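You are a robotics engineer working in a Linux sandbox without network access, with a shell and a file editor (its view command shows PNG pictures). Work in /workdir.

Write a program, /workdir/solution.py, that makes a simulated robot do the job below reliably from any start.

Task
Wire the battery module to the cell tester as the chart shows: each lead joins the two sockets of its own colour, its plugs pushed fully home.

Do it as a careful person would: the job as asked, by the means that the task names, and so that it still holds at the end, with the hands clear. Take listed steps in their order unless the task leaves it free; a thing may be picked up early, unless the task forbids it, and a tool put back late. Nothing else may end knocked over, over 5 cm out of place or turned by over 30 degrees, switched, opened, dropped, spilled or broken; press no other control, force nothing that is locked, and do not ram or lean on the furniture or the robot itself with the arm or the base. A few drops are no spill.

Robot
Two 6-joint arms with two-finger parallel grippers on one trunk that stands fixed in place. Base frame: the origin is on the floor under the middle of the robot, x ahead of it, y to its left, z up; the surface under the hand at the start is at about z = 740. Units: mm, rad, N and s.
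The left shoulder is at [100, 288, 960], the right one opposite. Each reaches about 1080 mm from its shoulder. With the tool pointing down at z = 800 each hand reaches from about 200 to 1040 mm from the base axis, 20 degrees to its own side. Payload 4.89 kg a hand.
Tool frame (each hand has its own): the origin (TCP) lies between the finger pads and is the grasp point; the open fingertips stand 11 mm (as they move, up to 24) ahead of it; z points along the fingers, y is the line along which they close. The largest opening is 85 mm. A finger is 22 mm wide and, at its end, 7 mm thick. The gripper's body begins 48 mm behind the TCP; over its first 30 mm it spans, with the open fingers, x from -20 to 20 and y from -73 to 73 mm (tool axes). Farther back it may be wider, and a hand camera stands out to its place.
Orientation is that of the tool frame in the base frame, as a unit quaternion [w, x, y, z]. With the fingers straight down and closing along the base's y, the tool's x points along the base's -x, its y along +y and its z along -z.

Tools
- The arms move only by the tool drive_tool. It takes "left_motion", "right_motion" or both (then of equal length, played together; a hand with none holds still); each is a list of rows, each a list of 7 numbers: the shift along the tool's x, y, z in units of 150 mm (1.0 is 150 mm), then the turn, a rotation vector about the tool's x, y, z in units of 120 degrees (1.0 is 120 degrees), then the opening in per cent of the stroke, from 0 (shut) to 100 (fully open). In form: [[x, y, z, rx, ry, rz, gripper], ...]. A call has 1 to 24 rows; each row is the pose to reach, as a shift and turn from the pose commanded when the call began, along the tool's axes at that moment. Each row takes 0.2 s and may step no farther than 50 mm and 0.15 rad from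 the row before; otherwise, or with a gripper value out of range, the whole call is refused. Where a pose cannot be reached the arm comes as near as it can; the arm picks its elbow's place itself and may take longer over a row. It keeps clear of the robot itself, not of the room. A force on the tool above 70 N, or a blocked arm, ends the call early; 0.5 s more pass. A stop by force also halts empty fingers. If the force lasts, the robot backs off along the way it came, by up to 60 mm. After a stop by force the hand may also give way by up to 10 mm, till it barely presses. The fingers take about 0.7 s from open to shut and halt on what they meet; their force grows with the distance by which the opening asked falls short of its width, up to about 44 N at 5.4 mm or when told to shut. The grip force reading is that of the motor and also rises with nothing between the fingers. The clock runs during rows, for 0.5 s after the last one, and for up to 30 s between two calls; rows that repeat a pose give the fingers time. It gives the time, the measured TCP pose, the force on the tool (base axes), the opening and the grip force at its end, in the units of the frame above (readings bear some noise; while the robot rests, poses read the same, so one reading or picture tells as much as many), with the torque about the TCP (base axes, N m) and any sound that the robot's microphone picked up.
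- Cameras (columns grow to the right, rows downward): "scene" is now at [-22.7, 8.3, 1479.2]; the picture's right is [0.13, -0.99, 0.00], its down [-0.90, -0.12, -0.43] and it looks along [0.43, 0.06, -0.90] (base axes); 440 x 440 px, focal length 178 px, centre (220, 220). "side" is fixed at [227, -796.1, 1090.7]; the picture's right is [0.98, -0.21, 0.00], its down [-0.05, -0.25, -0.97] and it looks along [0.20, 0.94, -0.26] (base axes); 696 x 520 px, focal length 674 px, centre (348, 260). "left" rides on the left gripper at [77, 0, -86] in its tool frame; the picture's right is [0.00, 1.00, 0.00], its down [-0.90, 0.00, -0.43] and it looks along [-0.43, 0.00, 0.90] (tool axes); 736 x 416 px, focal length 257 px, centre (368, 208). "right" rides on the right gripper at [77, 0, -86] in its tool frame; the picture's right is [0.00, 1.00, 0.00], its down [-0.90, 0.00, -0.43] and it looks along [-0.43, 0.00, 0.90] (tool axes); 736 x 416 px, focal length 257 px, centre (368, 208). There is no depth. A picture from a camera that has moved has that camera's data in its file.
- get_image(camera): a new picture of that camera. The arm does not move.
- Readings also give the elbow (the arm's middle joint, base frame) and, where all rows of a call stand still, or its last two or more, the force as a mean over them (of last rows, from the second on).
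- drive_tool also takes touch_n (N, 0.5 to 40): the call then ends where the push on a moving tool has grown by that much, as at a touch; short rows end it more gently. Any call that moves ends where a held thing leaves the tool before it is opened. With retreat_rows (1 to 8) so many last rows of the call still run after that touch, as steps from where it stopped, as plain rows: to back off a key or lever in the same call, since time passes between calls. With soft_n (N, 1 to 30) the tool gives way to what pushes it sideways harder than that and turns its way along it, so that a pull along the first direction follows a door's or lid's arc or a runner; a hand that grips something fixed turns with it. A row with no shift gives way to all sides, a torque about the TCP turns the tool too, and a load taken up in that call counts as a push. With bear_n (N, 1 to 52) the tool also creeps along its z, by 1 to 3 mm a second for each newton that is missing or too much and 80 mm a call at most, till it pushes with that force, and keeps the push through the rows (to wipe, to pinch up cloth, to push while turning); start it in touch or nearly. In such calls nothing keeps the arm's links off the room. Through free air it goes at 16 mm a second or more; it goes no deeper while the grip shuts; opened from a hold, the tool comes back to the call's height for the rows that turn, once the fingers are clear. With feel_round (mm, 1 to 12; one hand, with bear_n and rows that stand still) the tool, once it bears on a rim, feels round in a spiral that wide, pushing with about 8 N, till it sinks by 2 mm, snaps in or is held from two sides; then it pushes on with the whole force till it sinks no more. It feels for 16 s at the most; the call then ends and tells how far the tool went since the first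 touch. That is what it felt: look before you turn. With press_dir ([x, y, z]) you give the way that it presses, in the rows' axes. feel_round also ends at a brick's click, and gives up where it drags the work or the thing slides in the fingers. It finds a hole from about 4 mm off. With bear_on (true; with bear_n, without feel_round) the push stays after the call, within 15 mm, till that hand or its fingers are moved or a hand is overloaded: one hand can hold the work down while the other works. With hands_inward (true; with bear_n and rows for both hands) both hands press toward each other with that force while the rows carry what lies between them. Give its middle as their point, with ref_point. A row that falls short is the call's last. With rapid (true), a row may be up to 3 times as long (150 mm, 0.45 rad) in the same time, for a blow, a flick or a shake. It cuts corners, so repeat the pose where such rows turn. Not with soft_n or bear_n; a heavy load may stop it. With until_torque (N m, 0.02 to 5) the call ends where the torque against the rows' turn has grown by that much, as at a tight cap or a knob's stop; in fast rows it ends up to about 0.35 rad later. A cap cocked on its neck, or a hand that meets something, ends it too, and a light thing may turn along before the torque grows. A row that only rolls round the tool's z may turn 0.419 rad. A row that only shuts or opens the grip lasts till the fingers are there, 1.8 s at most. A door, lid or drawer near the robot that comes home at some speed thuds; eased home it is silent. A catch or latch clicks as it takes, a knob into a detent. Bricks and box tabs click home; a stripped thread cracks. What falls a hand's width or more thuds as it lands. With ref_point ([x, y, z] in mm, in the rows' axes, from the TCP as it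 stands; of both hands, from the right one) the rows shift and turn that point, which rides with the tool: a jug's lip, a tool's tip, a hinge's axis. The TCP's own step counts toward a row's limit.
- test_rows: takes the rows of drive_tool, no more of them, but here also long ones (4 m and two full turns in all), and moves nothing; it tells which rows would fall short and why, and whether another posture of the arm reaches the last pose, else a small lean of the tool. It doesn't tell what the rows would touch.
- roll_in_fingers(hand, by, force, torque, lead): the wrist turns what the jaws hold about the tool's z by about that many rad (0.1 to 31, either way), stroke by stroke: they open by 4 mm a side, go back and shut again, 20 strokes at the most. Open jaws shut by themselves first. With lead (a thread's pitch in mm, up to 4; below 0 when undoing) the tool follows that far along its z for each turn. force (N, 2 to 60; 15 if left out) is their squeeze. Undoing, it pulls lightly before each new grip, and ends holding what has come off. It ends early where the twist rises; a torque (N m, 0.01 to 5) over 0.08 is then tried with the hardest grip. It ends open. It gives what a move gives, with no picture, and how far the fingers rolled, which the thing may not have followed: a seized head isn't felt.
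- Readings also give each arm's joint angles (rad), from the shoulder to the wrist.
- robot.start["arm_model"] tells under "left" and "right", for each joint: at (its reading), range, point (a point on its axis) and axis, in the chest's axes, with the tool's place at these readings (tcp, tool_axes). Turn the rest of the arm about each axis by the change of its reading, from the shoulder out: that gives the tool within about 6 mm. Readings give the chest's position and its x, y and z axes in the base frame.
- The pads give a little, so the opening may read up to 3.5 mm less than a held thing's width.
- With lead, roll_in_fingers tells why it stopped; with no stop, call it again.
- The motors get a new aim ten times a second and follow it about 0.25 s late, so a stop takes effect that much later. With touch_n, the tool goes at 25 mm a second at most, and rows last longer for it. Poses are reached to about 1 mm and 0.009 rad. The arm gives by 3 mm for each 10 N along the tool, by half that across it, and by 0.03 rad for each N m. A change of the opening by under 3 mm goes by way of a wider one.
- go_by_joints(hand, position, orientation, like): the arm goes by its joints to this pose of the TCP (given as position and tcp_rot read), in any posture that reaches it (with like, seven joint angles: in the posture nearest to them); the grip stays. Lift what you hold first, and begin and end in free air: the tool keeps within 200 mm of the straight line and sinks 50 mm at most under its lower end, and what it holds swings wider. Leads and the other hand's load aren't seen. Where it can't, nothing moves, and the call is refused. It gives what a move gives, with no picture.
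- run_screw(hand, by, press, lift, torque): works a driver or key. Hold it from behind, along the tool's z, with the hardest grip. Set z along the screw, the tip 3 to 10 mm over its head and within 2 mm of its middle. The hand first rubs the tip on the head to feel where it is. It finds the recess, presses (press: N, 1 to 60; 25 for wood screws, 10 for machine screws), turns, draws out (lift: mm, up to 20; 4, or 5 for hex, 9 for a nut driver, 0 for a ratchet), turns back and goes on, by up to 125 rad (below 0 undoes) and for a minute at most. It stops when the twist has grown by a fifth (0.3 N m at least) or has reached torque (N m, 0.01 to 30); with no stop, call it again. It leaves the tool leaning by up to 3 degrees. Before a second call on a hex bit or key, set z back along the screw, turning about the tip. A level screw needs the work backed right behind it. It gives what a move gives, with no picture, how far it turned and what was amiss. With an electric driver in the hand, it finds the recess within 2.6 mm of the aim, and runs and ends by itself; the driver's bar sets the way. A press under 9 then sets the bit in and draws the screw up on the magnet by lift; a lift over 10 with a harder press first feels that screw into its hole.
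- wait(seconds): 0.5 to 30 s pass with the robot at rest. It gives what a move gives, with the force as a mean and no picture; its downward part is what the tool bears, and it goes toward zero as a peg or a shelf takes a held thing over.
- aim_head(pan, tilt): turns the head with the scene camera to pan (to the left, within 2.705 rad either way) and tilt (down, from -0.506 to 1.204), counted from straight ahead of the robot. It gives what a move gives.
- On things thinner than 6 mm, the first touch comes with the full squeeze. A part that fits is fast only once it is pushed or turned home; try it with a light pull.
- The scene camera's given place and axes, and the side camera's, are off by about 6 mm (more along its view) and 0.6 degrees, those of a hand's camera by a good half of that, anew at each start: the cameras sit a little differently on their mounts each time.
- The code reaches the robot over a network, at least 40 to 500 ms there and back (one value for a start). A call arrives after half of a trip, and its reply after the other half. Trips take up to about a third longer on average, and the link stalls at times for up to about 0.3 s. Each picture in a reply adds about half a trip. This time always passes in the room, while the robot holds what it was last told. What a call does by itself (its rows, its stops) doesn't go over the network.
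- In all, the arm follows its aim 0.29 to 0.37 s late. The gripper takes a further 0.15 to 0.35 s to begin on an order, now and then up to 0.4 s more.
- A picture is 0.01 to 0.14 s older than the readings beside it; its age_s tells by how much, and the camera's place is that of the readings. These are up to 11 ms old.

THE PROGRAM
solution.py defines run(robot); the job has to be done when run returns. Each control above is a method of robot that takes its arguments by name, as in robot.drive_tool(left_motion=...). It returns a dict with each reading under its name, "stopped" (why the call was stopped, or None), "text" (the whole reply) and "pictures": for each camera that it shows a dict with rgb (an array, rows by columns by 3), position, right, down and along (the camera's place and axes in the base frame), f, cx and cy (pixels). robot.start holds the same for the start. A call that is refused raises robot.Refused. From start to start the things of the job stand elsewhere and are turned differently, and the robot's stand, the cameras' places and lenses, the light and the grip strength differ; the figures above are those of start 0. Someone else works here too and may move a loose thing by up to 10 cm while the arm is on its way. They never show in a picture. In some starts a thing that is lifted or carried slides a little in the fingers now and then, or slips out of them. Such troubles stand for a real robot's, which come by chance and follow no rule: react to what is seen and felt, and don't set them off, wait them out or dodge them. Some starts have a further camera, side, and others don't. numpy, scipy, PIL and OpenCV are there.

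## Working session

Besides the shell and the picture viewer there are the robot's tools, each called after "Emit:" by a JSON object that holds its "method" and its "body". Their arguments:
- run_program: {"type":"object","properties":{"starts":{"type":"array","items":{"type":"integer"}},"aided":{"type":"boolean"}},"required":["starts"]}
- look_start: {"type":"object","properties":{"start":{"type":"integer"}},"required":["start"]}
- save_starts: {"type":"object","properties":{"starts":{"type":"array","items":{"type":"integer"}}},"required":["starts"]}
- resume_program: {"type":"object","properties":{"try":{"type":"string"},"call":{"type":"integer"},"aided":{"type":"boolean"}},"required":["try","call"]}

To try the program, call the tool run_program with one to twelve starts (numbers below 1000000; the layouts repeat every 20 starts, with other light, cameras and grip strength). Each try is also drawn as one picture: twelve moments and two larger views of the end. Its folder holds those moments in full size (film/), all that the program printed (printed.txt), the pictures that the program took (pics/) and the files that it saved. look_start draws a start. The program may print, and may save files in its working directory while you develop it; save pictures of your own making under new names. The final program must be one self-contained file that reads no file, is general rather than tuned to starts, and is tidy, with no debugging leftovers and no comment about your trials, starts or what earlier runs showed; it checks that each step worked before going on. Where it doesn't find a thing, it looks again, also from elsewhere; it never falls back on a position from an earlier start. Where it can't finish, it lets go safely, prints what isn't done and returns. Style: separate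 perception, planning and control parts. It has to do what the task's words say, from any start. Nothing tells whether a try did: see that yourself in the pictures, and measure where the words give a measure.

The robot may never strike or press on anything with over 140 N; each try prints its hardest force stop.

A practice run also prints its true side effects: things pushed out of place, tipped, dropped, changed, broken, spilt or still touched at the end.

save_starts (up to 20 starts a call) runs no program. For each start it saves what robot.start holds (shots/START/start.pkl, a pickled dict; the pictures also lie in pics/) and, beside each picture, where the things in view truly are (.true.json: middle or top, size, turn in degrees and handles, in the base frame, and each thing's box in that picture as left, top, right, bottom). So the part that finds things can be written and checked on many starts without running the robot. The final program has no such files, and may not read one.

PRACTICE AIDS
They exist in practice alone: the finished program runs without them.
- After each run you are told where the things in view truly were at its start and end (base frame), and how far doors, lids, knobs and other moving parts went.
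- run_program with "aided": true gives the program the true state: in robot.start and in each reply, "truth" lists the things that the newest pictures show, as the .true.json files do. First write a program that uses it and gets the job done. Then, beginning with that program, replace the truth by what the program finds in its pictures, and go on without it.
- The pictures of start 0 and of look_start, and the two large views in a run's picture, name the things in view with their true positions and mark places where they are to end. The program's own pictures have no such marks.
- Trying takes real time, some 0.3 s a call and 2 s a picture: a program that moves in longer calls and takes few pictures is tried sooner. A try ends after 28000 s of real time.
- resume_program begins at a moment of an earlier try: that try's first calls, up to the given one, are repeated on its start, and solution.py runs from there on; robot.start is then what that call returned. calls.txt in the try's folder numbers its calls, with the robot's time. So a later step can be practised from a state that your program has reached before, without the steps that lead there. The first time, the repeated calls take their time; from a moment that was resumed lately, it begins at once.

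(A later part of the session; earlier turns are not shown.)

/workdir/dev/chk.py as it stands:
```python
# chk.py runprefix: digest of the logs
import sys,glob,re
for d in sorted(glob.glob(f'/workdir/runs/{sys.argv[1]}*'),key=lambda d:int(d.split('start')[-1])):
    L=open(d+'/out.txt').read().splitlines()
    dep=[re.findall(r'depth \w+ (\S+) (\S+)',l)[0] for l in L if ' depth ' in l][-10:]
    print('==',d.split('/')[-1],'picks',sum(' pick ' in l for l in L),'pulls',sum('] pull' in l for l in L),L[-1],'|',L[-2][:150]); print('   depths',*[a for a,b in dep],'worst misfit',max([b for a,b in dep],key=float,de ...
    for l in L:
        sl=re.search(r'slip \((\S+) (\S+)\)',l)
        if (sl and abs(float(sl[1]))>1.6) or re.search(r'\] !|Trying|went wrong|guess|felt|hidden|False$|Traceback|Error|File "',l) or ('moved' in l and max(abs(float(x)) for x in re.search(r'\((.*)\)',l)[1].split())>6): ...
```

Emit:
{"method": "run_program", "body": {"starts": [1001,1003,1006,1007,1009,1010,1011,1012,1013,1017,1019,1015]}}

```text
start 1001: the program ran to its end; ended at 727 s after 505 calls; force stops 0; side effects: none; picture: runs/013_start1001/film.png
truly, at the start (base frame, mm): black test lead middle [387.0, 161.0, 742.0]; black plug middle [515.0, 158.0, 746.0], turned -116.0 degrees; black plug middle [466.0, 57.0, 746.0], turned -116.0 degrees; blue test lead middle [392.0, 41.0, 743.0]; blue plug middle [501.0, 117.0, 746.0], turned -82.0 degrees; blue plug middle [515.0, 3.0, 746.0], turned -80.0 degrees; red test lead middle [408.0, -96.0, 742.0]; red plug middle [525.0, -37.0, 746.0], turned -90.0 degrees; red plug middle [526.0, -149.0, 746.0], turned -90.0 degrees; green test lead middle [401.0, -156.0, 743.0]; green plug middle [512.0, -87.0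, 746.0], turned -83.0 degrees; green plug middle [524.0, -198.0, 746.0], turned -84.0 degrees; yellow test lead middle [343.0, -396.0, 742.0]; yellow plug middle [450.0, -322.0, 746.0], turned -81.0 degrees; yellow plug middle [468.0, -433.0, 746.0], turned -81.0 degrees; cell tester middle [648.0, -218.0, 797.0], turned -94.0 degrees
truly, at the end (base frame, mm): black test lead middle [492.0, -3.0, 760.0]; black plug middle [595.0, 120.0, 785.0], turned -91.0 degrees; black plug middle [582.0, -134.0, 785.0], turned -93.0 degrees; blue test lead middle [501.0, -63.0, 762.0]; blue plug middle [594.0, 80.0, 785.0], turned -91.0 degrees; blue plug middle [578.0, -214.0, 785.0], turned -93.0 degrees; red test lead middle [472.0, -104.0, 763.0]; red plug middle [590.0, -39.0, 785.0], turned -92.0 degrees; red plug middle [580.0, -174.0, 785.0], turned -93.0 degrees; green test lead middle [500.0, -103.0, 760.0]; green plug middle [592.0, 40.0, 785.0], turned -91.0 degrees; green plug middle [576.0, -254.0, 785.0], turned -93.0 degrees; yellow test lead middle [496.0, -142.0, 766.0]; yellow plug middle [592.0, 1.0, 785.0], turned -91.0 degrees; yellow plug middle [573.0, -294.0, 785.0], turned -94.0 degrees; green t-shirt middle [431.0, -663.0, 762.0]

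start 1003: the program ran to its end; ended at 866 s after 557 calls; force stops 0; side effects: none; picture: runs/013_start1003/film.png
truly, at the start (base frame, mm): black test lead middle [367.0, 220.0, 742.0]; black plug middle [493.0, 253.0, 746.0], turned -101.0 degrees; black plug middle [472.0, 143.0, 746.0], turned -101.0 degrees; blue test lead middle [338.0, 156.0, 743.0]; blue plug middle [459.0, 207.0, 746.0], turned -92.0 degrees; blue plug middle [452.0, 95.0, 746.0], turned -92.0 degrees; red test lead middle [328.0, 15.0, 742.0]; red plug middle [449.0, 63.0, 746.0], turned -94.0 degrees; red plug middle [442.0, -49.0, 746.0], turned -94.0 degrees; green test lead middle [358.0, -139.0, 743.0]; green plug middle [475.0, -80.0, 746.0], turned -90.0 degrees; green plug middle [476.0, -192.0, 746.0], turned -90.0 degrees; yellow test lead middle [361.0, -162.0, 742.0]; yellow plug middle [483.0, -112.0, 746.0], turned -92.0 degrees; yellow plug middle [476.0, -224.0, 746.0], turned -94.0 degrees; cell tester middle [604.0, -126.0, 797.0], turned -89.0 degrees
truly, at the end (base frame, mm): black test lead middle [444.0, 85.0, 761.0]; black plug middle [547.0, 212.0, 785.0], turned -90.0 degrees; black plug middle [532.0, -46.0, 785.0], turned -89.0 degrees; blue test lead middle [458.0, 24.0, 761.0]; blue plug middle [547.0, 172.0, 785.0], turned -90.0 degrees; blue plug middle [533.0, -126.0, 785.0], turned -90.0 degrees; red test lead middle [427.0, -12.0, 762.0]; red plug middle [547.0, 52.0, 785.0], turned -90.0 degrees; red plug middle [532.0, -86.0, 785.0], turned -89.0 degrees; green test lead middle [459.0, -16.0, 760.0]; green plug middle [547.0, 132.0, 785.0], turned -90.0 degrees; green plug middle [533.0, -166.0, 785.0], turned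 -90.0 degrees; yellow test lead middle [457.0, -56.0, 764.0]; yellow plug middle [547.0, 92.0, 785.0], turned -90.0 degrees; yellow plug middle [534.0, -206.0, 785.0], turned -89.0 degrees; green t-shirt middle [381.0, -563.0, 762.0]

start 1006: the program ran to its end; ended at 816 s after 533 calls; force stops 0; side effects: none; picture: runs/013_start1006/film.png
truly, at the start (base frame, mm): black test lead middle [318.0, 265.0, 742.0]; black plug middle [448.0, 262.0, 746.0], turned -117.0 degrees; black plug middle [397.0, 162.0, 746.0], turned -117.0 degrees; blue test lead middle [366.0, 80.0, 742.0]; blue plug middle [495.0, 99.0, 746.0], turned -107.0 degrees; blue plug middle [462.0, -8.0, 746.0], turned -107.0 degrees; red test lead middle [359.0, 12.0, 743.0]; red plug middle [478.0, 63.0, 746.0], turned -91.0 degrees; red plug middle [475.0, -49.0, 746.0], turned -91.0 degrees; green test lead middle [358.0, -136.0, 742.0]; green plug middle [475.0, -80.0, 746.0], turned -90.0 degrees; green plug middle [475.0, -192.0, 746.0], turned -90.0 degrees; yellow test lead middle [251.0, -155.0, 739.0]; yellow plug middle [382.0, -156.0, 746.0], turned -116.0 degrees; yellow plug middle [332.0, -256.0, 746.0], turned -116.0 degrees; cell tester middle [600.0, -123.0, 797.0], turned -90.0 degrees
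truly, at the end (base frame, mm): black test lead middle [442.0, 87.0, 761.0]; black plug middle [547.0, 212.0, 785.0], turned -90.0 degrees; black plug middle [528.0, -43.0, 785.0], turned -90.0 degrees; blue test lead middle [453.0, 27.0, 760.0]; blue plug middle [547.0, 172.0, 785.0], turned -90.0 degrees; blue plug middle [529.0, -123.0, 785.0], turned -90.0 degrees; red test lead middle [425.0, -10.0, 763.0]; red plug middle [547.0, 52.0, 785.0], turned -90.0 degrees; red plug middle [528.0, -83.0, 785.0], turned -90.0 degrees; green test lead middle [452.0, -13.0, 766.0]; green plug middle [547.0, 132.0, 785.0], turned -90.0 degrees; green plug middle [529.0, -163.0, 785.0], turned -90.0 degrees; yellow test lead middle [453.0, -53.0, 764.0]; yellow plug middle [547.0, 92.0, 785.0], turned -90.0 degrees; yellow plug middle [529.0, -203.0, 785.0], turned -90.0 degrees; green t-shirt middle [381.0, -563.0, 762.0]

start 1007: the simulator could not run this start; take another

start 1009: the program ran to its end; ended at 862 s after 515 calls; force stops 0; side effects: none; picture: runs/013_start1009/film.png
truly, at the start (base frame, mm): black test lead middle [390.0, 327.0, 742.0]; black plug middle [507.0, 384.0, 746.0], turned -89.0 degrees; black plug middle [508.0, 272.0, 746.0], turned -89.0 degrees; blue test lead middle [331.0, 172.0, 742.0]; blue plug middle [452.0, 220.0, 746.0], turned -94.0 degrees; blue plug middle [445.0, 108.0, 746.0], turned -94.0 degrees; red test lead middle [324.0, 17.0, 743.0]; red plug middle [444.0, 67.0, 746.0], turned -93.0 degrees; red plug middle [439.0, -45.0, 746.0], turned -93.0 degrees; green test lead middle [307.0, -64.0, 742.0]; green plug middle [421.0, -1.0, 746.0], turned -86.0 degrees; green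 plug middle [428.0, -113.0, 746.0], turned -86.0 degrees; yellow test lead middle [280.0, -265.0, 742.0]; yellow plug middle [398.0, -212.0, 746.0], turned -91.0 degrees; yellow plug middle [396.0, -324.0, 746.0], turned -91.0 degrees; cell tester middle [608.0, -120.0, 797.0], turned -91.0 degrees
truly, at the end (base frame, mm): black test lead middle [436.0, 85.0, 761.0]; black plug middle [531.0, 211.0, 785.0], turned -90.0 degrees; black plug middle [538.0, -40.0, 785.0], turned -91.0 degrees; blue test lead middle [447.0, 25.0, 762.0]; blue plug middle [531.0, 170.0, 785.0], turned -89.0 degrees; blue plug middle [537.0, -120.0, 785.0], turned -91.0 degrees; red test lead middle [421.0, -14.0, 762.0]; red plug middle [532.0, 51.0, 785.0], turned -90.0 degrees; red plug middle [538.0, -80.0, 785.0], turned -90.0 degrees; green test lead middle [449.0, -15.0, 760.0]; green plug middle [532.0, 130.0, 785.0], turned -89.0 degrees; green plug middle [537.0, -160.0, 785.0], turned -91.0 degrees; yellow test lead middle [447.0, -55.0, 763.0]; yellow plug middle [532.0, 90.0, 785.0], turned -89.0 degrees; yellow plug middle [536.0, -200.0, 785.0], turned -91.0 degrees; green t-shirt middle [381.0, -563.0, 762.0]

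start 1010: the program ran to its end; ended at 1028 s after 552 calls; force stops 0; side effects: none; picture: runs/013_start1010/film.png
truly, at the start (base frame, mm): black test lead middle [367.0, 350.0, 742.0]; black plug middle [497.0, 368.0, 746.0], turned -108.0 degrees; black plug middle [461.0, 262.0, 746.0], turned -108.0 degrees; blue test lead middle [349.0, 74.0, 743.0]; blue plug middle [466.0, 130.0, 746.0], turned -89.0 degrees; blue plug middle [467.0, 18.0, 746.0], turned -89.0 degrees; red test lead middle [319.0, 18.0, 742.0]; red plug middle [442.0, 62.0, 746.0], turned -96.0 degrees; red plug middle [430.0, -49.0, 746.0], turned -96.0 degrees; green test lead middle [358.0, -136.0, 742.0]; green plug middle [475.0, -80.0, 746.0], turned -90.0 degrees; green plug middle [475.0, -192.0, 746.0], turned -90.0 degrees; yellow test lead middle [270.0, -301.0, 742.0]; yellow plug middle [371.0, -219.0, 746.0], turned -77.0 degrees; yellow plug middle [397.0, -328.0, 746.0], turned -77.0 degrees; cell tester middle [616.0, -122.0, 797.0], turned -91.0 degrees
truly, at the end (base frame, mm): black test lead middle [449.0, 86.0, 761.0]; black plug middle [547.0, 212.0, 785.0], turned -90.0 degrees; black plug middle [547.0, -40.0, 785.0], turned -91.0 degrees; blue test lead middle [461.0, 27.0, 761.0]; blue plug middle [547.0, 172.0, 785.0], turned -90.0 degrees; blue plug middle [545.0, -120.0, 785.0], turned -92.0 degrees; red test lead middle [433.0, -14.0, 762.0]; red plug middle [547.0, 52.0, 785.0], turned -90.0 degrees; red plug middle [546.0, -80.0, 785.0], turned -91.0 degrees; green test lead middle [460.0, -13.0, 762.0]; green plug middle [547.0, 132.0, 785.0], turned -90.0 degrees; green plug middle [544.0, -160.0, 785.0], turned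 -91.0 degrees; yellow test lead middle [459.0, -53.0, 764.0]; yellow plug middle [547.0, 92.0, 785.0], turned -90.0 degrees; yellow plug middle [543.0, -200.0, 785.0], turned -91.0 degrees; green t-shirt middle [381.0, -563.0, 762.0]

start 1011: the program ran to its end; ended at 860 s after 542 calls; force stops 0; side effects: none; picture: runs/013_start1011/film.png
truly, at the start (base frame, mm): black test lead middle [382.0, 117.0, 742.0]; black plug middle [493.0, 184.0, 746.0], turned -84.0 degrees; black plug middle [504.0, 72.0, 746.0], turned -84.0 degrees; blue test lead middle [438.0, -67.0, 743.0]; blue plug middle [544.0, 10.0, 746.0], turned -80.0 degrees; blue plug middle [564.0, -100.0, 746.0], turned -79.0 degrees; red test lead middle [479.0, -108.0, 742.0]; red plug middle [587.0, -34.0, 746.0], turned -81.0 degrees; red plug middle [604.0, -145.0, 746.0], turned -81.0 degrees; green test lead middle [440.0, -230.0, 742.0]; green plug middle [561.0, -181.0, 746.0], turned -93.0 degrees; green plug middle [554.0, -293.0, 746.0], turned -93.0 degrees; yellow test lead middle [487.0, -302.0, 743.0]; yellow plug middle [601.0, -240.0, 746.0], turned -87.0 degrees; yellow plug middle [607.0, -352.0, 746.0], turned -87.0 degrees; cell tester middle [718.0, -218.0, 797.0], turned -90.0 degrees
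truly, at the end (base frame, mm): black test lead middle [543.0, -16.0, 761.0]; black plug middle [637.0, 108.0, 785.0], turned -90.0 degrees; black plug middle [647.0, -138.0, 785.0], turned -90.0 degrees; blue test lead middle [554.0, -76.0, 761.0]; blue plug middle [636.0, 68.0, 785.0], turned -90.0 degrees; blue plug middle [647.0, -218.0, 785.0], turned -90.0 degrees; red test lead middle [529.0, -123.0, 762.0]; red plug middle [636.0, -51.0, 785.0], turned -90.0 degrees; red plug middle [647.0, -178.0, 785.0], turned -90.0 degrees; green test lead middle [553.0, -116.0, 764.0]; green plug middle [636.0, 28.0, 785.0], turned -90.0 degrees; green plug middle [647.0, -258.0, 785.0], turned -90.0 degrees; yellow test lead middle [554.0, -156.0, 761.0]; yellow plug middle [636.0, -11.0, 785.0], turned -90.0 degrees; yellow plug middle [646.0, -298.0, 785.0], turned -90.0 degrees; green t-shirt middle [481.0, -663.0, 762.0]

start 1012: the program ran to its end; ended at 909 s after 562 calls; force stops 0; side effects: none; picture: runs/013_start1012/film.png
truly, at the start (base frame, mm): black test lead middle [322.0, 174.0, 742.0]; black plug middle [441.0, 227.0, 746.0], turned -92.0 degrees; black plug middle [438.0, 115.0, 746.0], turned -92.0 degrees; blue test lead middle [393.0, 52.0, 743.0]; blue plug middle [526.0, 54.0, 746.0], turned -118.0 degrees; blue plug middle [473.0, -45.0, 746.0], turned -118.0 degrees; red test lead middle [362.0, -44.0, 742.0]; red plug middle [480.0, 10.0, 746.0], turned -91.0 degrees; red plug middle [478.0, -102.0, 746.0], turned -91.0 degrees; green test lead middle [433.0, -144.0, 744.0]; green plug middle [553.0, -117.0, 746.0], turned -100.0 degrees; green plug middle [534.0, -228.0, 746.0], turned -100.0 degrees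; yellow test lead middle [427.0, -247.0, 742.0]; yellow plug middle [536.0, -175.0, 746.0], turned -82.0 degrees; yellow plug middle [551.0, -286.0, 746.0], turned -82.0 degrees; cell tester middle [668.0, -168.0, 797.0], turned -90.0 degrees
truly, at the end (base frame, mm): black test lead middle [499.0, 37.0, 761.0]; black plug middle [597.0, 162.0, 785.0], turned -90.0 degrees; black plug middle [597.0, -88.0, 785.0], turned -90.0 degrees; blue test lead middle [512.0, -24.0, 761.0]; blue plug middle [597.0, 122.0, 785.0], turned -90.0 degrees; blue plug middle [597.0, -168.0, 785.0], turned -90.0 degrees; red test lead middle [483.0, -61.0, 762.0]; red plug middle [597.0, 2.0, 785.0], turned -90.0 degrees; red plug middle [597.0, -128.0, 785.0], turned -90.0 degrees; green test lead middle [513.0, -58.0, 764.0]; green plug middle [597.0, 82.0, 785.0], turned -90.0 degrees; green plug middle [596.0, -208.0, 785.0], turned -90.0 degrees; yellow test lead middle [510.0, -102.0, 763.0]; yellow plug middle [597.0, 42.0, 785.0], turned -90.0 degrees; yellow plug middle [597.0, -248.0, 785.0], turned -90.0 degrees; green t-shirt middle [431.0, -613.0, 762.0]

start 1013: the program ran to its end; ended at 1565 s after 1005 calls; force stops 0; side effects: none; picture: runs/013_start1013/film.png
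truly, at the start (base frame, mm): black test lead middle [459.0, 258.0, 743.0]; black plug middle [579.0, 305.0, 746.0], turned -93.0 degrees; black plug middle [573.0, 194.0, 746.0], turned -93.0 degrees; blue test lead middle [431.0, 193.0, 742.0]; blue plug middle [547.0, 253.0, 746.0], turned -88.0 degrees; blue plug middle [551.0, 141.0, 746.0], turned -89.0 degrees; red test lead middle [389.0, 117.0, 743.0]; red plug middle [497.0, 189.0, 746.0], turned -82.0 degrees; red plug middle [513.0, 78.0, 746.0], turned -82.0 degrees; green test lead middle [482.0, -49.0, 742.0]; green plug middle [609.0, -24.0, 746.0], turned -105.0 degrees; green plug middle [581.0, -133.0, 746.0], turned -105.0 degrees; yellow test lead middle [380.0, -184.0, 742.0]; yellow plug middle [510.0, -189.0, 746.0], turned -118.0 degrees; yellow plug middle [458.0, -288.0, 746.0], turned -118.0 degrees; cell tester middle [718.0, -68.0, 797.0], turned -90.0 degrees
truly, at the end (base frame, mm): black test lead middle [549.0, 130.0, 761.0]; black plug middle [634.0, 268.0, 785.0], turned -90.0 degrees; black plug middle [647.0, 12.0, 785.0], turned -90.0 degrees; blue test lead middle [555.0, 90.0, 767.0]; blue plug middle [634.0, 228.0, 785.0], turned -89.0 degrees; blue plug middle [646.0, -67.0, 785.0], turned -91.0 degrees; red test lead middle [528.0, 38.0, 762.0]; red plug middle [635.0, 108.0, 785.0], turned -90.0 degrees; red plug middle [647.0, -27.0, 785.0], turned -90.0 degrees; green test lead middle [557.0, 38.0, 760.0]; green plug middle [634.0, 188.0, 785.0], turned -90.0 degrees; green plug middle [647.0, -107.0, 785.0], turned -90.0 degrees; yellow test lead middle [555.0, -1.0, 766.0]; yellow plug middle [635.0, 148.0, 785.0], turned -90.0 degrees; yellow plug middle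 [647.0, -147.0, 785.0], turned -90.0 degrees; green t-shirt middle [481.0, -513.0, 762.0]

start 1017: the program ran to its end; ended at 855 s after 578 calls; force stops 0; side effects: none; picture: runs/013_start1017/film.png
truly, at the start (base frame, mm): black test lead middle [339.0, 249.0, 743.0]; black plug middle [439.0, 323.0, 746.0], turned -81.0 degrees; black plug middle [470.0, 213.0, 746.0], turned -83.0 degrees; blue test lead middle [317.0, 225.0, 742.0]; blue plug middle [443.0, 262.0, 746.0], turned -99.0 degrees; blue plug middle [425.0, 151.0, 746.0], turned -99.0 degrees; red test lead middle [307.0, 46.0, 743.0]; red plug middle [419.0, 116.0, 746.0], turned -83.0 degrees; red plug middle [430.0, 4.0, 746.0], turned -84.0 degrees; green test lead middle [275.0, 5.0, 742.0]; green plug middle [400.0, 43.0, 746.0], turned -98.0 degrees; green plug middle [383.0, -67.0, 746.0], turned -98.0 degrees; yellow test lead middle [238.0, -145.0, 737.0]; yellow plug middle [365.0, -114.0, 746.0], turned -108.0 degrees; yellow plug middle [337.0, -226.0, 746.0], turned -95.0 degrees; cell tester middle [618.0, -68.0, 797.0], turned -90.0 degrees
truly, at the end (base frame, mm): black test lead middle [441.0, 136.0, 760.0]; black plug middle [530.0, 269.0, 785.0], turned -84.0 degrees; black plug middle [547.0, 12.0, 785.0], turned -90.0 degrees; blue test lead middle [453.0, 76.0, 765.0]; blue plug middle [533.0, 229.0, 785.0], turned -84.0 degrees; blue plug middle [546.0, -68.0, 785.0], turned -90.0 degrees; red test lead middle [432.0, 36.0, 763.0]; red plug middle [545.0, 110.0, 785.0], turned -85.0 degrees; red plug middle [547.0, -28.0, 785.0], turned -90.0 degrees; green test lead middle [458.0, 37.0, 760.0]; green plug middle [537.0, 189.0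, 785.0], turned -84.0 degrees; green plug middle [546.0, -108.0, 785.0], turned -90.0 degrees; yellow test lead middle [457.0, -2.0, 767.0]; yellow plug middle [541.0, 150.0, 785.0], turned -84.0 degrees; yellow plug middle [546.0, -148.0, 785.0], turned -90.0 degrees; green t-shirt middle [381.0, -513.0, 762.0]

start 1019: the program ran to its end; ended at 1357 s after 966 calls; force stops 0; side effects: none; picture: runs/013_start1019/film.png
truly, at the start (base frame, mm): black test lead middle [334.0, 96.0, 743.0]; black plug middle [439.0, 169.0, 746.0], turned -83.0 degrees; black plug middle [461.0, 61.0, 746.0], turned -82.0 degrees; blue test lead middle [361.0, 90.0, 742.0]; blue plug middle [488.0, 122.0, 746.0], turned -102.0 degrees; blue plug middle [465.0, 13.0, 746.0], turned -95.0 degrees; red test lead middle [353.0, -71.0, 742.0]; red plug middle [474.0, -24.0, 746.0], turned -94.0 degrees; red plug middle [466.0, -135.0, 746.0], turned -94.0 degrees; green test lead middle [358.0, -215.0, 742.0]; green plug middle [481.0, -173.0, 746.0], turned -96.0 degrees; green plug middle [468.0, -284.0, 746.0], turned -96.0 degrees; yellow test lead middle [328.0, -310.0, 743.0]; yellow plug middle [418.0, -219.0, 746.0], turned -72.0 degrees; yellow plug middle [458.0, -324.0, 746.0], turned -70.0 degrees; cell tester middle [599.0, -226.0, 797.0], turned -93.0 degrees
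truly, at the end (base frame, mm): black test lead middle [430.0, -20.0, 765.0]; black plug middle [527.0, 111.0, 785.0], turned -88.0 degrees; black plug middle [533.0, -141.0, 785.0], turned -94.0 degrees; blue test lead middle [399.0, -118.0, 754.0]; blue plug middle [450.0, 52.0, 747.0], turned -39.0 degrees; blue plug middle [528.0, -221.0, 785.0], turned -94.0 degrees; red test lead middle [417.0, -118.0, 764.0]; red plug middle [530.0, -49.0, 785.0], turned -89.0 degrees; red plug middle [531.0, -181.0, 785.0], turned -93.0 degrees; green test lead middle [440.0, -113.0, 764.0]; green plug middle [529.0, 31.0, 785.0], turned -89.0 degrees; green plug middle [526.0, -261.0, 785.0], turned -94.0 degrees; yellow test lead middle [439.0, -153.0, 761.0]; yellow plug middle [529.0, -9.0, 785.0], turned -89.0 degrees; yellow plug middle [523.0, -301.0, 785.0], turned -94.0 degrees; green t-shirt middle [381.0, -663.0, 762.0]

start 1015: the program ran to its end; ended at 1492 s after 865 calls; force stops 0; side effects: rig blue lead is still touched; picture: runs/013_start1015/film.png
truly, at the start (base frame, mm): black test lead middle [264.0, 208.0, 741.0]; black plug middle [382.0, 265.0, 746.0], turned -90.0 degrees; black plug middle [380.0, 152.0, 746.0], turned -89.0 degrees; blue test lead middle [349.0, 163.0, 742.0]; blue plug middle [467.0, 217.0, 746.0], turned -91.0 degrees; blue plug middle [465.0, 105.0, 746.0], turned -91.0 degrees; red test lead middle [298.0, 16.0, 743.0]; red plug middle [416.0, 74.0, 746.0], turned -91.0 degrees; red plug middle [415.0, -38.0, 746.0], turned -91.0 degrees; green test lead middle [298.0, -39.0, 742.0]; green plug middle [419.0, 9.0, 746.0], turned -93.0 degrees; green plug middle [411.0, -103.0, 746.0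], turned -95.0 degrees; yellow test lead middle [349.0, -203.0, 742.0]; yellow plug middle [464.0, -142.0, 746.0], turned -87.0 degrees; yellow plug middle [469.0, -253.0, 746.0], turned -87.0 degrees; cell tester middle [601.0, -126.0, 797.0], turned -93.0 degrees
truly, at the end (base frame, mm): black test lead middle [425.0, 81.0, 761.0]; black plug middle [511.0, 210.0, 785.0], turned -88.0 degrees; black plug middle [536.0, -42.0, 785.0], turned -94.0 degrees; blue test lead middle [397.0, -92.0, 809.0]; blue plug middle [400.0, -50.0, 748.0], turned 14.0 degrees; blue plug middle [527.0, -121.0, 786.0], turned -95.0 degrees; red test lead middle [416.0, -39.0, 800.0]; red plug middle [517.0, 50.0, 785.0], turned -88.0 degrees; red plug middle [533.0, -82.0, 785.0], turned -93.0 degrees; green test lead middle [435.0, -16.0, 760.0]; green plug middle [514.0, 130.0, 785.0], turned -88.0 degrees; green plug middle [528.0, -161.0, 785.0], turned -94.0 degrees; yellow test lead middle [433.0, -55.0, 795.0]; yellow plug middle [515.0, 90.0, 785.0], turned -88.0 degrees; yellow plug middle [526.0, -201.0, 785.0], turned -94.0 degrees; cell tester middle [602.0, -126.0, 797.0], turned -94.0 degrees
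```

```bash
cd /workdir; ls; wc -l src/*.py; python3 dev/chk.py 013 | head -150
```

```text
dev
pics
runs
shots
solution.py
src
start0
  377 src/p1.py
  354 src/p2.py
  257 src/p3.py
  554 src/p4.py
 1542 total
== 013_start1001 picks 10 pulls 3 [505] real 742 cpu 64 | [505] All five leads are wired.
   depths 19.0 18.1 17.1 18.0 17.4 18.8 17.5 17.4 17.9 18.0 worst misfit .06
== 013_start1003 picks 10 pulls 5 [557] real 820 cpu 71 | [557] All five leads are wired.
   depths 18.8 17.0 17.1 16.8 17.5 20.6 15.8 17.9 18.0 18.1 worst misfit .05
== 013_start1006 picks 10 pulls 4 [533] real 817 cpu 65 | [533] All five leads are wired.
   depths 18.7 17.6 17.0 17.5 17.7 20.6 17.2 17.1 18.1 18.3 worst misfit .06
== 013_start1007 picks 9 pulls 15 [1501] real 1840 cpu 185 | [1501] Not done: the red plug isn't in the module; the red plug isn't in the tester
   depths 19.7 17.6 17.0 17.5 39.5 19.5 17.3 17.1 17.6 39.8 worst misfit .86
   [460] A step went wrong: the cable has no free stretch
   [481] A step went wrong: stopped in row 10 (right hand): the force on the tool changed by as much as was asked; the commanded pose now lies on the row's line, as far alon
   [500] A step went wrong: the fingers missed the cable
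   [628]   guess (359 90.4 799 -2.9)
   [637]   guess (304 107 806 -1.3)
   [660]   guess None
   [669]   guess None
   [678]   guess None
   [689]   guess None
   [689] A step went wrong: a plug wasn't found
   [700]   guess None
   [709]   guess None
   [718]   guess None
   [729]   guess None
   [729] A step went wrong: a plug wasn't found
   [740]   guess None
   [749]   guess None
   [758]   guess None
   [769]   guess None
   [769] A step went wrong: a plug wasn't found
   [780]   guess None
   [789]   guess None
   [798]   guess None
   [809]   guess None
   [809] A step went wrong: a plug wasn't found
   [820]   guess None
   [829]   guess None
   [838]   guess None
   [849]   guess None
   [849] A step went wrong: a plug wasn't found
   [882]   guess None
   [891]   guess None
   [900]   guess None
   [911]   guess None
   [911] A step went wrong: a plug wasn't found
   [922]   guess None
   [931]   guess None
   [940]   guess None
   [951]   guess None
   [951] A step went wrong: a plug wasn't found
   [962]   guess None
   [971]   guess None
   [980]   guess None
   [991]   guess None
   [991] A step went wrong: a plug wasn't found
   [1002]   guess None
   [1011]   guess None
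   [1020]   guess None
   [1031]   guess None
   [1031] A step went wrong: a plug wasn't found
   [1042]   guess None
   [1051]   guess None
   [1060]   guess None
   [1071]   guess None
   [1071] A step went wrong: a plug wasn't found
   [1104]   guess None
   [1113]   guess None
   [1122]   guess None
   [1133]   guess None
   [1133] A step went wrong: a plug wasn't found
   [1144]   guess None
   [1153]   guess None
   [1162]   guess None
   [1173]   guess None
   [1173] A step went wrong: a plug wasn't found
   [1184]   guess None
   [1193]   guess None
   [1202]   guess None
   [1213]   guess None
   [1213] A step went wrong: a plug wasn't found
   [1224]   guess None
   [1233]   guess None
   [1242]   guess None
   [1253]   guess None
   [1253] A step went wrong: a plug wasn't found
   [1264]   guess None
   [1273]   guess None
   [1282]   guess None
   [1293]   guess None
   [1293] A step went wrong: a plug wasn't found
   [1326]   guess None
   [1335]   guess None
   [1344]   guess None
   [1355]   guess None
   [1355] A step went wrong: a plug wasn't found
   [1366]   guess None
   [1375]   guess None
   [1384]   guess None
   [1387] A step went wrong: the pose is out of reach
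   [1389] A step went wrong: the pose is out of reach
   [1398]   guess None
   [1407]   guess None
   [1416]   guess None
   [1427]   guess None
   [1427] A step went wrong: a plug wasn't found
   [1438]   guess None
   [1447]   guess None
   [1456]   guess None
   [1467]   guess None
   [1467] A step went wrong: a plug wasn't found
== 013_start1009 picks 10 pulls 3 [515] real 809 cpu 61 | [515] All five leads are wired.
   depths 20.2 17.8 18.1 18.4 18.0 18.7 16.9 17.5 17.7 17.9 worst misfit .06
== 013_start1010 picks 11 pulls 4 [552] real 904 cpu 62 | [552] All five leads are wired.
   depths 18.9 18.0 17.1 17.5 17.8 19.5 17.2 16.7 17.7 17.9 worst misfit .06
== 013_start1011 picks 11 pulls 4 [542] real 845 cpu 68 | [542] All five leads are wired.
   depths 19.0 18.0 16.3 17.1 17.5 18.7 17.3 16.5 17.2 17.6 worst misfit .05
   [388]   slip (2.2 -.16) .01
== 013_start1012 picks 11 pulls 5 [562] real 863 cpu 70 | [562] All five leads are wired.
   depths 19.3 17.7 16.8 17.5 17.7 19.4 16.9 16.7 17.5 17.8 worst misfit .05
   [406]   slip (2.2 -.77) .01
== 013_start1013 picks 12 pulls 22 [1005] real 1409 cpu 136 | [1005] All five leads are wired.
   depths 19.2 17.3 16.9 17.4 17.7 18.9 16.6 17.3 18.0 17.9 worst misfit .05
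   [517] A step went wrong: stopped in row 8 (left hand): the force on the tool changed by as much as was asked; the commanded pose now lies on the row's line, as far along 
   [539] A step went wrong: stopped in row 7 (left hand): the force on the tool changed by as much as was asked; the commanded pose now lies on the row's line, as far along 
   [561] A step went wrong: stopped in row 7 (left hand): the force on the tool changed by as much as was asked; the commanded pose now lies on the row's line, as far along 
   [583] A step went wrong: stopped in row 7 (left hand): the force on the tool changed by as much as was asked; the commanded pose now lies on the row's line, as far along 
   [605] A step went wrong: stopped in row 8 (left hand): the force on the tool changed by as much as was asked; the commanded pose now lies on the row's line, as far along 
   [646] A step went wrong: stopped in row 6 (left hand): the force on the tool changed by as much as was asked; the commanded pose now lies on the row's line, as far along 
   [668] A step went wrong: stopped in row 7 (left hand): the force on the tool changed by as much as was asked; the commanded pose now lies on the row's line, as far along 
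   [690] A step went wrong: stopped in row 7 (left hand): the force on the tool changed by as much as was asked; the commanded pose now lies on the row's line, as far along 
   [712] A step went wrong: stopped in row 7 (left hand): the force on the tool changed by as much as was asked; the commanded pose now lies on the row's line, as far along 
   [734] A step went wrong: stopped in row 7 (left hand): the force on the tool changed by as much as was asked; the commanded pose now lies on the row's line, as far along 
   [775] A step went wrong: stopped in row 8 (left hand): the force on the tool changed by as much as was asked; the commanded pose now lies on the row's line, as far along 
   [796] A step went wrong: stopped in row 7 (left hand): the force on the tool changed by as much as was asked; the commanded pose now lies on the row's line, as far along 
   [818] A step went wrong: stopped in row 7 (left hand): the force on the tool changed by as much as was asked; the commanded pose now lies on the row's line, as far along 
   [840] A step went wrong: stopped in row 7 (left hand): the force on the tool changed by as much as was asked; the commanded pose now lies on the row's line, as far along 
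   [862] A step went wrong: stopped in row 8 (left hand): the force on the tool changed by as much as was asked; the commanded pose now lies on the row's line, as far along 
== 013_start1015 picks 16 pulls 33 [865] real 1388 cpu 117 | [865] Not done: the work was given up (stopped in row 3 (right hand): the force on the tool changed by as much as was asked; the commanded pose now li
   depths 18.7 42.8 17.0 17.4 17.9 18.9 16.9 17.1 18.0 17.9 worst misfit .82
   [247] A step went wrong: the fingers missed the cable
   [267] A step went wrong: the fingers missed the cable
   [287] A step went wrong: the fingers missed the cable
   [357] A step went wrong: the fingers missed the cable
   [369]   guess (222 328 740 2.4)
   [378]   guess (220 330 739 2.2)
   [477] A step went wrong: the fingers missed the cable
   [493] A step went wrong: the cable has no free stretch
   [508] A step went wrong: the cable has no free stretch
   [523] A step went wrong: the cable has no free stretch
   [583] ! again 17.6 16.4
   [811] pick blue (402 -57.8) 2.2 .05 free (-.57 1.1 -.74) .24 .09 False
   [811] A step went wrong: the cable has no free stretch
```

```bash
cd /workdir; cat src/p1.py
```

```text
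"""Wire the battery module to the cell tester with five banana-plug leads.

The hand cameras are calibrated on the socket rows. Then, lead by lead, the bench is surveyed from
three places, plugs that lie under finished cables are drawn out by their own cable, and each plug
is picked up, pushed home and looked at. Lengths are in mm, angles in rad, forces in N.
"""
import itertools
from copy import copy
from dataclasses import dataclass, replace
from functools import cached_property

import cv2
import numpy as np
from scipy.ndimage import map_coordinates
from scipy.optimize import least_squares
from scipy.sparse.csgraph import dijkstra
from scipy.spatial import cKDTree
from scipy.spatial.transform import Rotation

COLOURS = ("black", "blue", "green", "yellow", "red")
DEVICES = ("module", "tester")
UP = np.array([0.0, 0.0, 1.0])
BENCH_Z = 740.0

SOCKET_HEIGHT = 45.0
SOCKET_PITCH = 40.0
DISC_RADIUS = 12.5
DEVICE_SIZE = np.array([120.0, 230.0, 115.0])

# Places along a plug, from the middle of its body toward the pin.
BODY_HALF = np.array([14.0, 6.0, 6.0])
PIN_TIP = 33.5
RELIEF_END = -25.0
HOME_DEPTH = 19.0
LEAD_LENGTH = 400.0

FINGER_REACH = 23.9
FINGER_HALF_WIDTH = 11.0


# ------------------------------------------------------------------------------------------------
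# Geometry
# ------------------------------------------------------------------------------------------------

def heading(yaw):
    return np.array([np.cos(yaw), np.sin(yaw), 0.0])


def leftward(yaw):
    return np.array([-np.sin(yaw), np.cos(yaw), 0.0])


def level_axes(yaw):
    return np.column_stack([heading(yaw), leftward(yaw), UP])


def pitched_axes(yaw, pitch):
    return Rotation.from_euler("ZY", [yaw, -pitch]).as_matrix()


def tool_axes(yaw=0.0, tilt=0.0, roll=0.0):
    """Fingers down and leaning toward the heading by tilt, with the camera on the near side."""
    return Rotation.from_euler("ZXY", [yaw, roll, -tilt]).as_matrix() @ np.diag([-1.0, 1.0, -1.0])


def bearing(vector):
    return float(np.arctan2(vector[1], vector[0]))


def wrap(angle):
    return (angle + np.pi) % (2 * np.pi) - np.pi


def ramp(x, zero, one):
    return np.clip((x - zero) / (one - zero), 0.0, 1.0)


def lattice(*ranges):
    return np.stack(np.meshgrid(*ranges, indexing="ij"), -1)


def circle(count):
    angles = np.arange(count) * 2 * np.pi / count
    return np.column_stack([np.cos(angles), np.sin(angles)])


def level_ring(count):
    return np.pad(circle(count), ((0, 0), (0, 1)))


# ------------------------------------------------------------------------------------------------
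# Perception: pictures
# ------------------------------------------------------------------------------------------------

def sample(image, pixels):
    if image.ndim == 2:
        return map_coordinates(image, [pixels[..., 1], pixels[..., 0]], order=1, mode="nearest")
    return np.stack([sample(image[..., k], pixels) for k in range(image.shape[2])], -1)


def disc_kernel(radius):
    return cv2.getStructuringElement(cv2.MORPH_ELLIPSE, (2 * radius + 1, 2 * radius + 1))


def colour_maps(smooth):
    """For each pixel, from 0 to 1, how well it matches each lead colour, white and the blue mat."""
    hue, saturation, value = cv2.split(cv2.cvtColor(smooth / 255, cv2.COLOR_RGB2HSV))
    matlike = (abs(hue - 210) < 25) & (saturation > 0.12) & (saturation < 0.6) & (value > 0.25)
    mat = np.median(smooth[matlike], 0) if matlike.sum() > 500 else np.array([100.0, 130.0, 160.0])
    r, g, b = cv2.split((smooth + 4) / (mat + 4).astype(np.float32))

    def hued(middle, width, pale):
        off = abs((hue - middle + 180) % 360 - 180)
        return (ramp(off, width + 8, width - 8) * ramp(saturation, pale - 0.1, pale + 0.1)
                * ramp(value, 0.06, 0.14))

    maps = {"red": hued(355, 25, 0.36), "yellow": hued(54, 22, 0.33), "green": hued(140, 32, 0.3)}
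    maps["blue"] = hued(221, 18, 0.4) * ramp(g / b, 0.89, 0.7) * ramp(b, 0.3, 0.45)
    coloured = np.max(list(maps.values()), 0)
    chroma = (smooth.max(2) - smooth.min(2)) / float(max(mat[2] - mat[0], 30.0))
    fringe = cv2.dilate(np.maximum(maps["red"], maps["yellow"]), disc_kernel(2))
    maps["black"] = ramp(b, 0.7, 0.45) * ramp(chroma, 0.65, 0.35) * (1 - fringe)
    light = np.minimum(np.maximum(g, b), 1.1)
    groove = ramp(light / cv2.morphologyEx(light, cv2.MORPH_CLOSE, disc_kernel(4)), 0.8, 0.62)
    maps["black"] = np.maximum(maps["black"], groove * (1 - cv2.dilate(coloured, disc_kernel(2))))
    maps["white"] = ramp(saturation, 0.36, 0.24) * ramp(r, 0.6, 0.85)
    bluish = ramp(abs(hue - 210), 45, 30) * ramp(saturation, 0.06, 0.12) * ramp(r / b, 1.4, 1.3)
    maps["mat"] = bluish * (1 - maps["blue"]) * (1 - maps["black"])
    maps["dull"] = (1 - maps["mat"]) * (1 - coloured) * ramp(b, 0.85, 0.75)
    return maps


class View:
    """A hand camera's picture with its pose. mount: the camera's shift and turn in its own axes."""

    def __init__(self, picture, mount=None):
        self.smooth = cv2.GaussianBlur(np.asarray(picture["rgb"], np.float32), (0, 0), 0.7)
        self.size = np.array(self.smooth.shape[1::-1])
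        self.f = float(picture["f"])
        self.middle = np.array([picture["cx"], picture["cy"]]) - 0.5
        self.given_position = np.array(picture["position"], float)
        axes = np.array([picture[k] for k in ("right", "down", "along")], float).T
        self.given_axes = Rotation.from_matrix(axes).as_matrix()
        self.set_mount(np.zeros(6) if mount is None else mount)
        self.hidden = np.zeros(self.smooth.shape[:2], bool)

    def set_mount(self, mount):
        self.position = self.given_position + self.given_axes @ mount[:3]
        self.axes = self.given_axes @ Rotation.from_rotvec(mount[3:]).as_matrix()

    def hide(self, points):
        """Disregard what the convex hull of these points covers."""
        mask = np.zeros(self.hidden.shape, np.uint8)
        outline = cv2.convexHull(self.project(points).astype(np.float32))
        cv2.fillConvexPoly(mask, np.round(outline).astype(np.int32), 1)
        self.hidden = self.hidden | (cv2.dilate(mask, disc_kernel(1)) > 0)

    def without(self, points):
        view = copy(self)
        view.hide(points)
        return view

    def hide_gripper(self, tcp, tool, gap):
        pad, tip = gap / 2, 24.0 - 13.0 * (gap / 85.0) ** 2
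        parts = ((11.5, (pad, tip), (pad + 8, tip), (pad, tip - 45), (pad + 17, tip - 38)),
                 (19.5, (pad + 3, tip - 40), (pad + 13, tip - 40), (8, -66), (22, -66)),
                 (14.0, (pad + 22, tip - 45), (pad + 31, tip - 47), (66, -64), (20, -64)),
                 (20.0, (0, -55), (24, -55), (0, -70), (40, -70)))
        for (half_width, *profile), sign in itertools.product(parts, (-1, 1)):
            corners = [[x, sign * y, z] for x in (-half_width, half_width) for y, z in profile]
            self.hide(tcp + np.array(corners) @ tool.T)

    @cached_property
    def maps(self):
        return colour_maps(self.smooth)

    @cached_property
    def colours(self):
        return np.dstack([self.maps[colour] for colour in COLOURS])

    @cached_property
    def widened_colours(self):
        return cv2.dilate(self.colours, disc_kernel(1))

    @cached_property
    def scale(self):
        """Each pixel's width on the bench."""
        pixels = np.moveaxis(np.indices(self.hidden.shape)[::-1], 0, -1)
        return self.depth(self.at_height(pixels, BENCH_Z)) / self.f

    def inset(self, mask):
        """How far inside the mask each pixel is, in mm on the bench."""
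        return cv2.distanceTransform(mask.astype(np.uint8), cv2.DIST_L2, 5) * self.scale

    def bulk(self, name):
        """Where a map shows things that are too large for a plug."""
        core = np.uint8(self.inset((self.maps[name] > 0.4) & ~self.hidden) > 6)
        _, labels, boxes, middles = cv2.connectedComponentsWithStats(core)
        small = boxes[:, 2:4].max(1) * sample(self.scale, np.nan_to_num(middles)) < 58
        return self.inset(small[labels] | (core == 0)) < 11

    @cached_property
    def clutter(self):
        """Where trays, tools and other dark things show."""
        return self.bulk("dull")

    def depth(self, points):
        return (np.asarray(points) - self.position) @ self.axes[:, 2]

    def project(self, points):
        local = (np.asarray(points) - self.position) @ self.axes
        return self.middle + self.f * local[..., :2] / np.maximum(local[..., 2:], 1.0)

    def at_height(self, pixels, z):
        flat = (np.asarray(pixels, float) - self.middle) / self.f
        rays = np.concatenate([flat, np.ones_like(flat[..., :1])], -1) @ self.axes.T
        return self.position + rays * ((z - self.position[2]) / np.minimum(rays[..., 2], -0.05))[..., None]

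    def read(self, image, points):
        """The image's values where the points appear, and which of the points are in sight."""
        pixels = np.round(self.project(points)).astype(int)
        column, row = np.moveaxis(np.clip(pixels, 0, self.size - 1), -1, 0)
        seen = (column == pixels[..., 0]) & (row == pixels[..., 1]) & ~self.hidden[row, column]
        return image[row, column], seen


# ------------------------------------------------------------------------------------------------
# Perception: socket rows
# ------------------------------------------------------------------------------------------------

@dataclass
class Panel:
    """A device's front: its middle socket, the way a plug goes in, and the colours from the left."""
    centre: np.ndarray
    yaw: float
    order: tuple

    def socket(self, colour):
        return self.centre + (2 - self.order.index(colour)) * SOCKET_PITCH * leftward(self.yaw)

    def on_face(self, colour, offsets):
        """Points on the front, given to the left of and above a socket."""
        return self.socket(colour) + offsets @ level_axes(self.yaw).T[1:]

    def covers(self, points, margin):
        """Which points lie in the device, grown by a margin."""
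        ahead, aside, above = np.moveaxis((points - self.centre) @ level_axes(self.yaw), -1, 0)
        depth, width, height = DEVICE_SIZE
        return ((ahead > -margin) & (ahead < depth + margin) & (abs(aside) < width / 2 + margin)
                & (above < height - SOCKET_HEIGHT + margin))


def find_panels(view, level):
    """Rows of five differently coloured discs on white, at the sockets' height."""
    cell = 2.0
    grid = lattice(view.position[0] + np.arange(40.0, 560.0, cell),
                   view.position[1] + np.arange(-450.0, 450.0, cell), [level])[:, :, 0]

    def on_ring(name, radius, degrees):
        image = (view.maps[name] * ~view.hidden).astype(np.float32)
        rings = [view.project(grid + radius * np.array([0, np.cos(a), np.sin(a)])) for a in np.radians(degrees)]
        return np.mean([cv2.remap(image, ring.astype(np.float32), None, cv2.INTER_LINEAR) for ring in rings], 0)

    def row_match(image, yaw):
        shifts = [k * SOCKET_PITCH / cell * leftward(yaw) for k in range(-2, 3)]
        return sum(cv2.warpAffine(image, np.array([[1, 0, s[1]], [0, 1, s[0]]]), image.shape[1::-1])
                   for s in shifts)

    discs = np.dstack([on_ring(colour, 9.5, range(0, 360, 45)) for colour in COLOURS])
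    discs *= on_ring("white", 16.0, [-45, -10, 25, 155, 190, 225])[..., None]
    yaws = np.radians(np.arange(-36, 37, 2))
    rows = np.array([row_match(discs.max(2), yaw) for yaw in yaws])
    panels = []
    for _ in range(4):
        k, i, j = np.unravel_index(rows.argmax(), rows.shape)
        rows[:, np.linalg.norm(grid - grid[i, j], axis=-1) < 170] = 0
        sockets = grid[i, j] + np.outer(2 - np.arange(5), SOCKET_PITCH * leftward(yaws[k]))
        match = sample(discs, ((sockets - grid[0, 0]) / cell)[:, 1::-1])
        order = max(itertools.permutations(range(5)), key=lambda p: match[range(5), p].sum())
        if match[range(5), order].min() > 0.25 and match[range(5), order].mean() > 0.45:
            panels.append(Panel(grid[i, j].copy(), yaws[k], tuple(COLOURS[c] for c in order)))
    return panels


def locate_disc(view, panel, colour, search, least):
    """Pixel of a socket's middle, from the rim of its disc; None if too little of the rim shows."""
    spokes = circle(72)
    radii = np.arange(DISC_RADIUS - search - 1.5, DISC_RADIUS + search + 1.5, 0.1)
    points = panel.on_face(colour, spokes[:, None] * radii[:, None])
    own, in_sight = view.read(view.maps[colour], points)
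    seen = in_sight.all(1)
    good = seen & (own[:, 0] > 0.4)
    if good.mean() < least:
        return None
    shades = sample(view.smooth, view.project(points))
    disc, ends = np.median(shades[good, 0], 0), shades[seen, -1]
    face = np.median(ends[ends.min(1) >= np.median(ends.min(1))], 0)
    if face.min() < disc.min() + 15:
        return None
    share = (shades - disc) @ (face - disc) / np.sum((face - disc) ** 2)
    first, spoke = np.argmax(share > 0.5, 1), np.arange(len(spokes))
    good &= (first > 0) & (share[spoke, np.minimum(first + 12, len(radii) - 1)] > 0.7)
    if good.mean() < least:
        return None
    low, high = share[spoke, first - 1][good], share[spoke, first][good]
    rim = spokes[good] * (radii[first[good]] - 0.1 * (high - 0.5) / (high - low))[:, None]
    fit = least_squares(lambda c: np.r_[np.hypot(*(rim - c[:2]).T) - c[2], c[2] - DISC_RADIUS],
                        [0, 0, DISC_RADIUS], loss="cauchy", f_scale=0.25)
    if np.sum(abs(fit.fun) < 0.45) < least * len(spokes) or abs(fit.x[2] - DISC_RADIUS) > 1.2:
        return None
    return view.project(panel.on_face(colour, fit.x[:2]))


def sight_discs(views, panel, search, least):
    sightings = [(view, colour, locate_disc(view, panel, colour, search, least))
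                 for view in views for colour in COLOURS]
    return [s for s in sightings if s[2] is not None]


def disc_misses(panel, sightings):
    return np.concatenate([view.project(panel.socket(colour)) - pixel for view, colour, pixel in sightings])


def calibrate(views, panel):
    """The camera's true mount and the panel's pose from several views of its discs, or None."""
    def apply(x):
        for view in views:
            view.set_mount(x[4:])
        return Panel(x[:3].copy(), x[3], panel.order)

    def residuals(x):
        return np.r_[disc_misses(apply(x), sightings), x[4:7] * 0.03, x[7:] * 25, (x[2] - panel.centre[2]) * 0.01]

    x = np.r_[panel.centre, panel.yaw, np.zeros(6)]
    for search in (6, 6, 3, 2):
        sightings = sight_discs(views, apply(x), search, 0.65)
        if len(sightings) < 4:
            return None
        fit = least_squares(residuals, x, loss="soft_l1", f_scale=0.3, x_scale="jac")
        x = fit.x
    print("calibration", len(sightings), x.round(4), np.sqrt(np.mean(fit.fun ** 2)).round(3))  # dev
    if len(sightings) < 3 * len(views) or np.sqrt(np.mean(fit.fun ** 2)) > 0.5:
        return None
    return x[4:], apply(x)


def track_panel(views, panel):
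    """The panel's pose as these views show it; None if its discs aren't near where they were."""
    def shifted(x):
        return Panel(panel.centre + [x[0], x[1], 0], panel.yaw + x[2], panel.order)

    x = np.zeros(3)
    for search in (5, 5, 2):
        sightings = sight_discs(views, shifted(x), search, 0.36)
        if not sightings:
            return None
        fit = least_squares(lambda x: np.r_[disc_misses(shifted(x), sightings), x * [0.05, 0.05, 8]], x,
                            loss="soft_l1", f_scale=0.3, x_scale=[1, 1, 0.02])
        x = fit.x
    enough = len({colour for _, colour, _ in sightings}) >= 2
    return shifted(x) if enough and np.median(abs(fit.fun)) < 0.8 else None


def search_panel(view, panel):
    """The row of sockets in a picture that is like this panel and nearest to it, or None."""
    alike = [found for found in find_panels(view, panel.centre[2]) if found.order == panel.order]
    return min(alike, key=lambda found: np.linalg.norm(found.centre - panel.centre), default=None)


def follow_panel(views, panel):
    """Like track_panel, but searches the pictures if the device has been moved."""
    found = track_panel(views, panel)
    for view in views:
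        if found is None:
            rough = search_panel(view, panel)
            found = rough and track_panel(views, rough)
    return found
```

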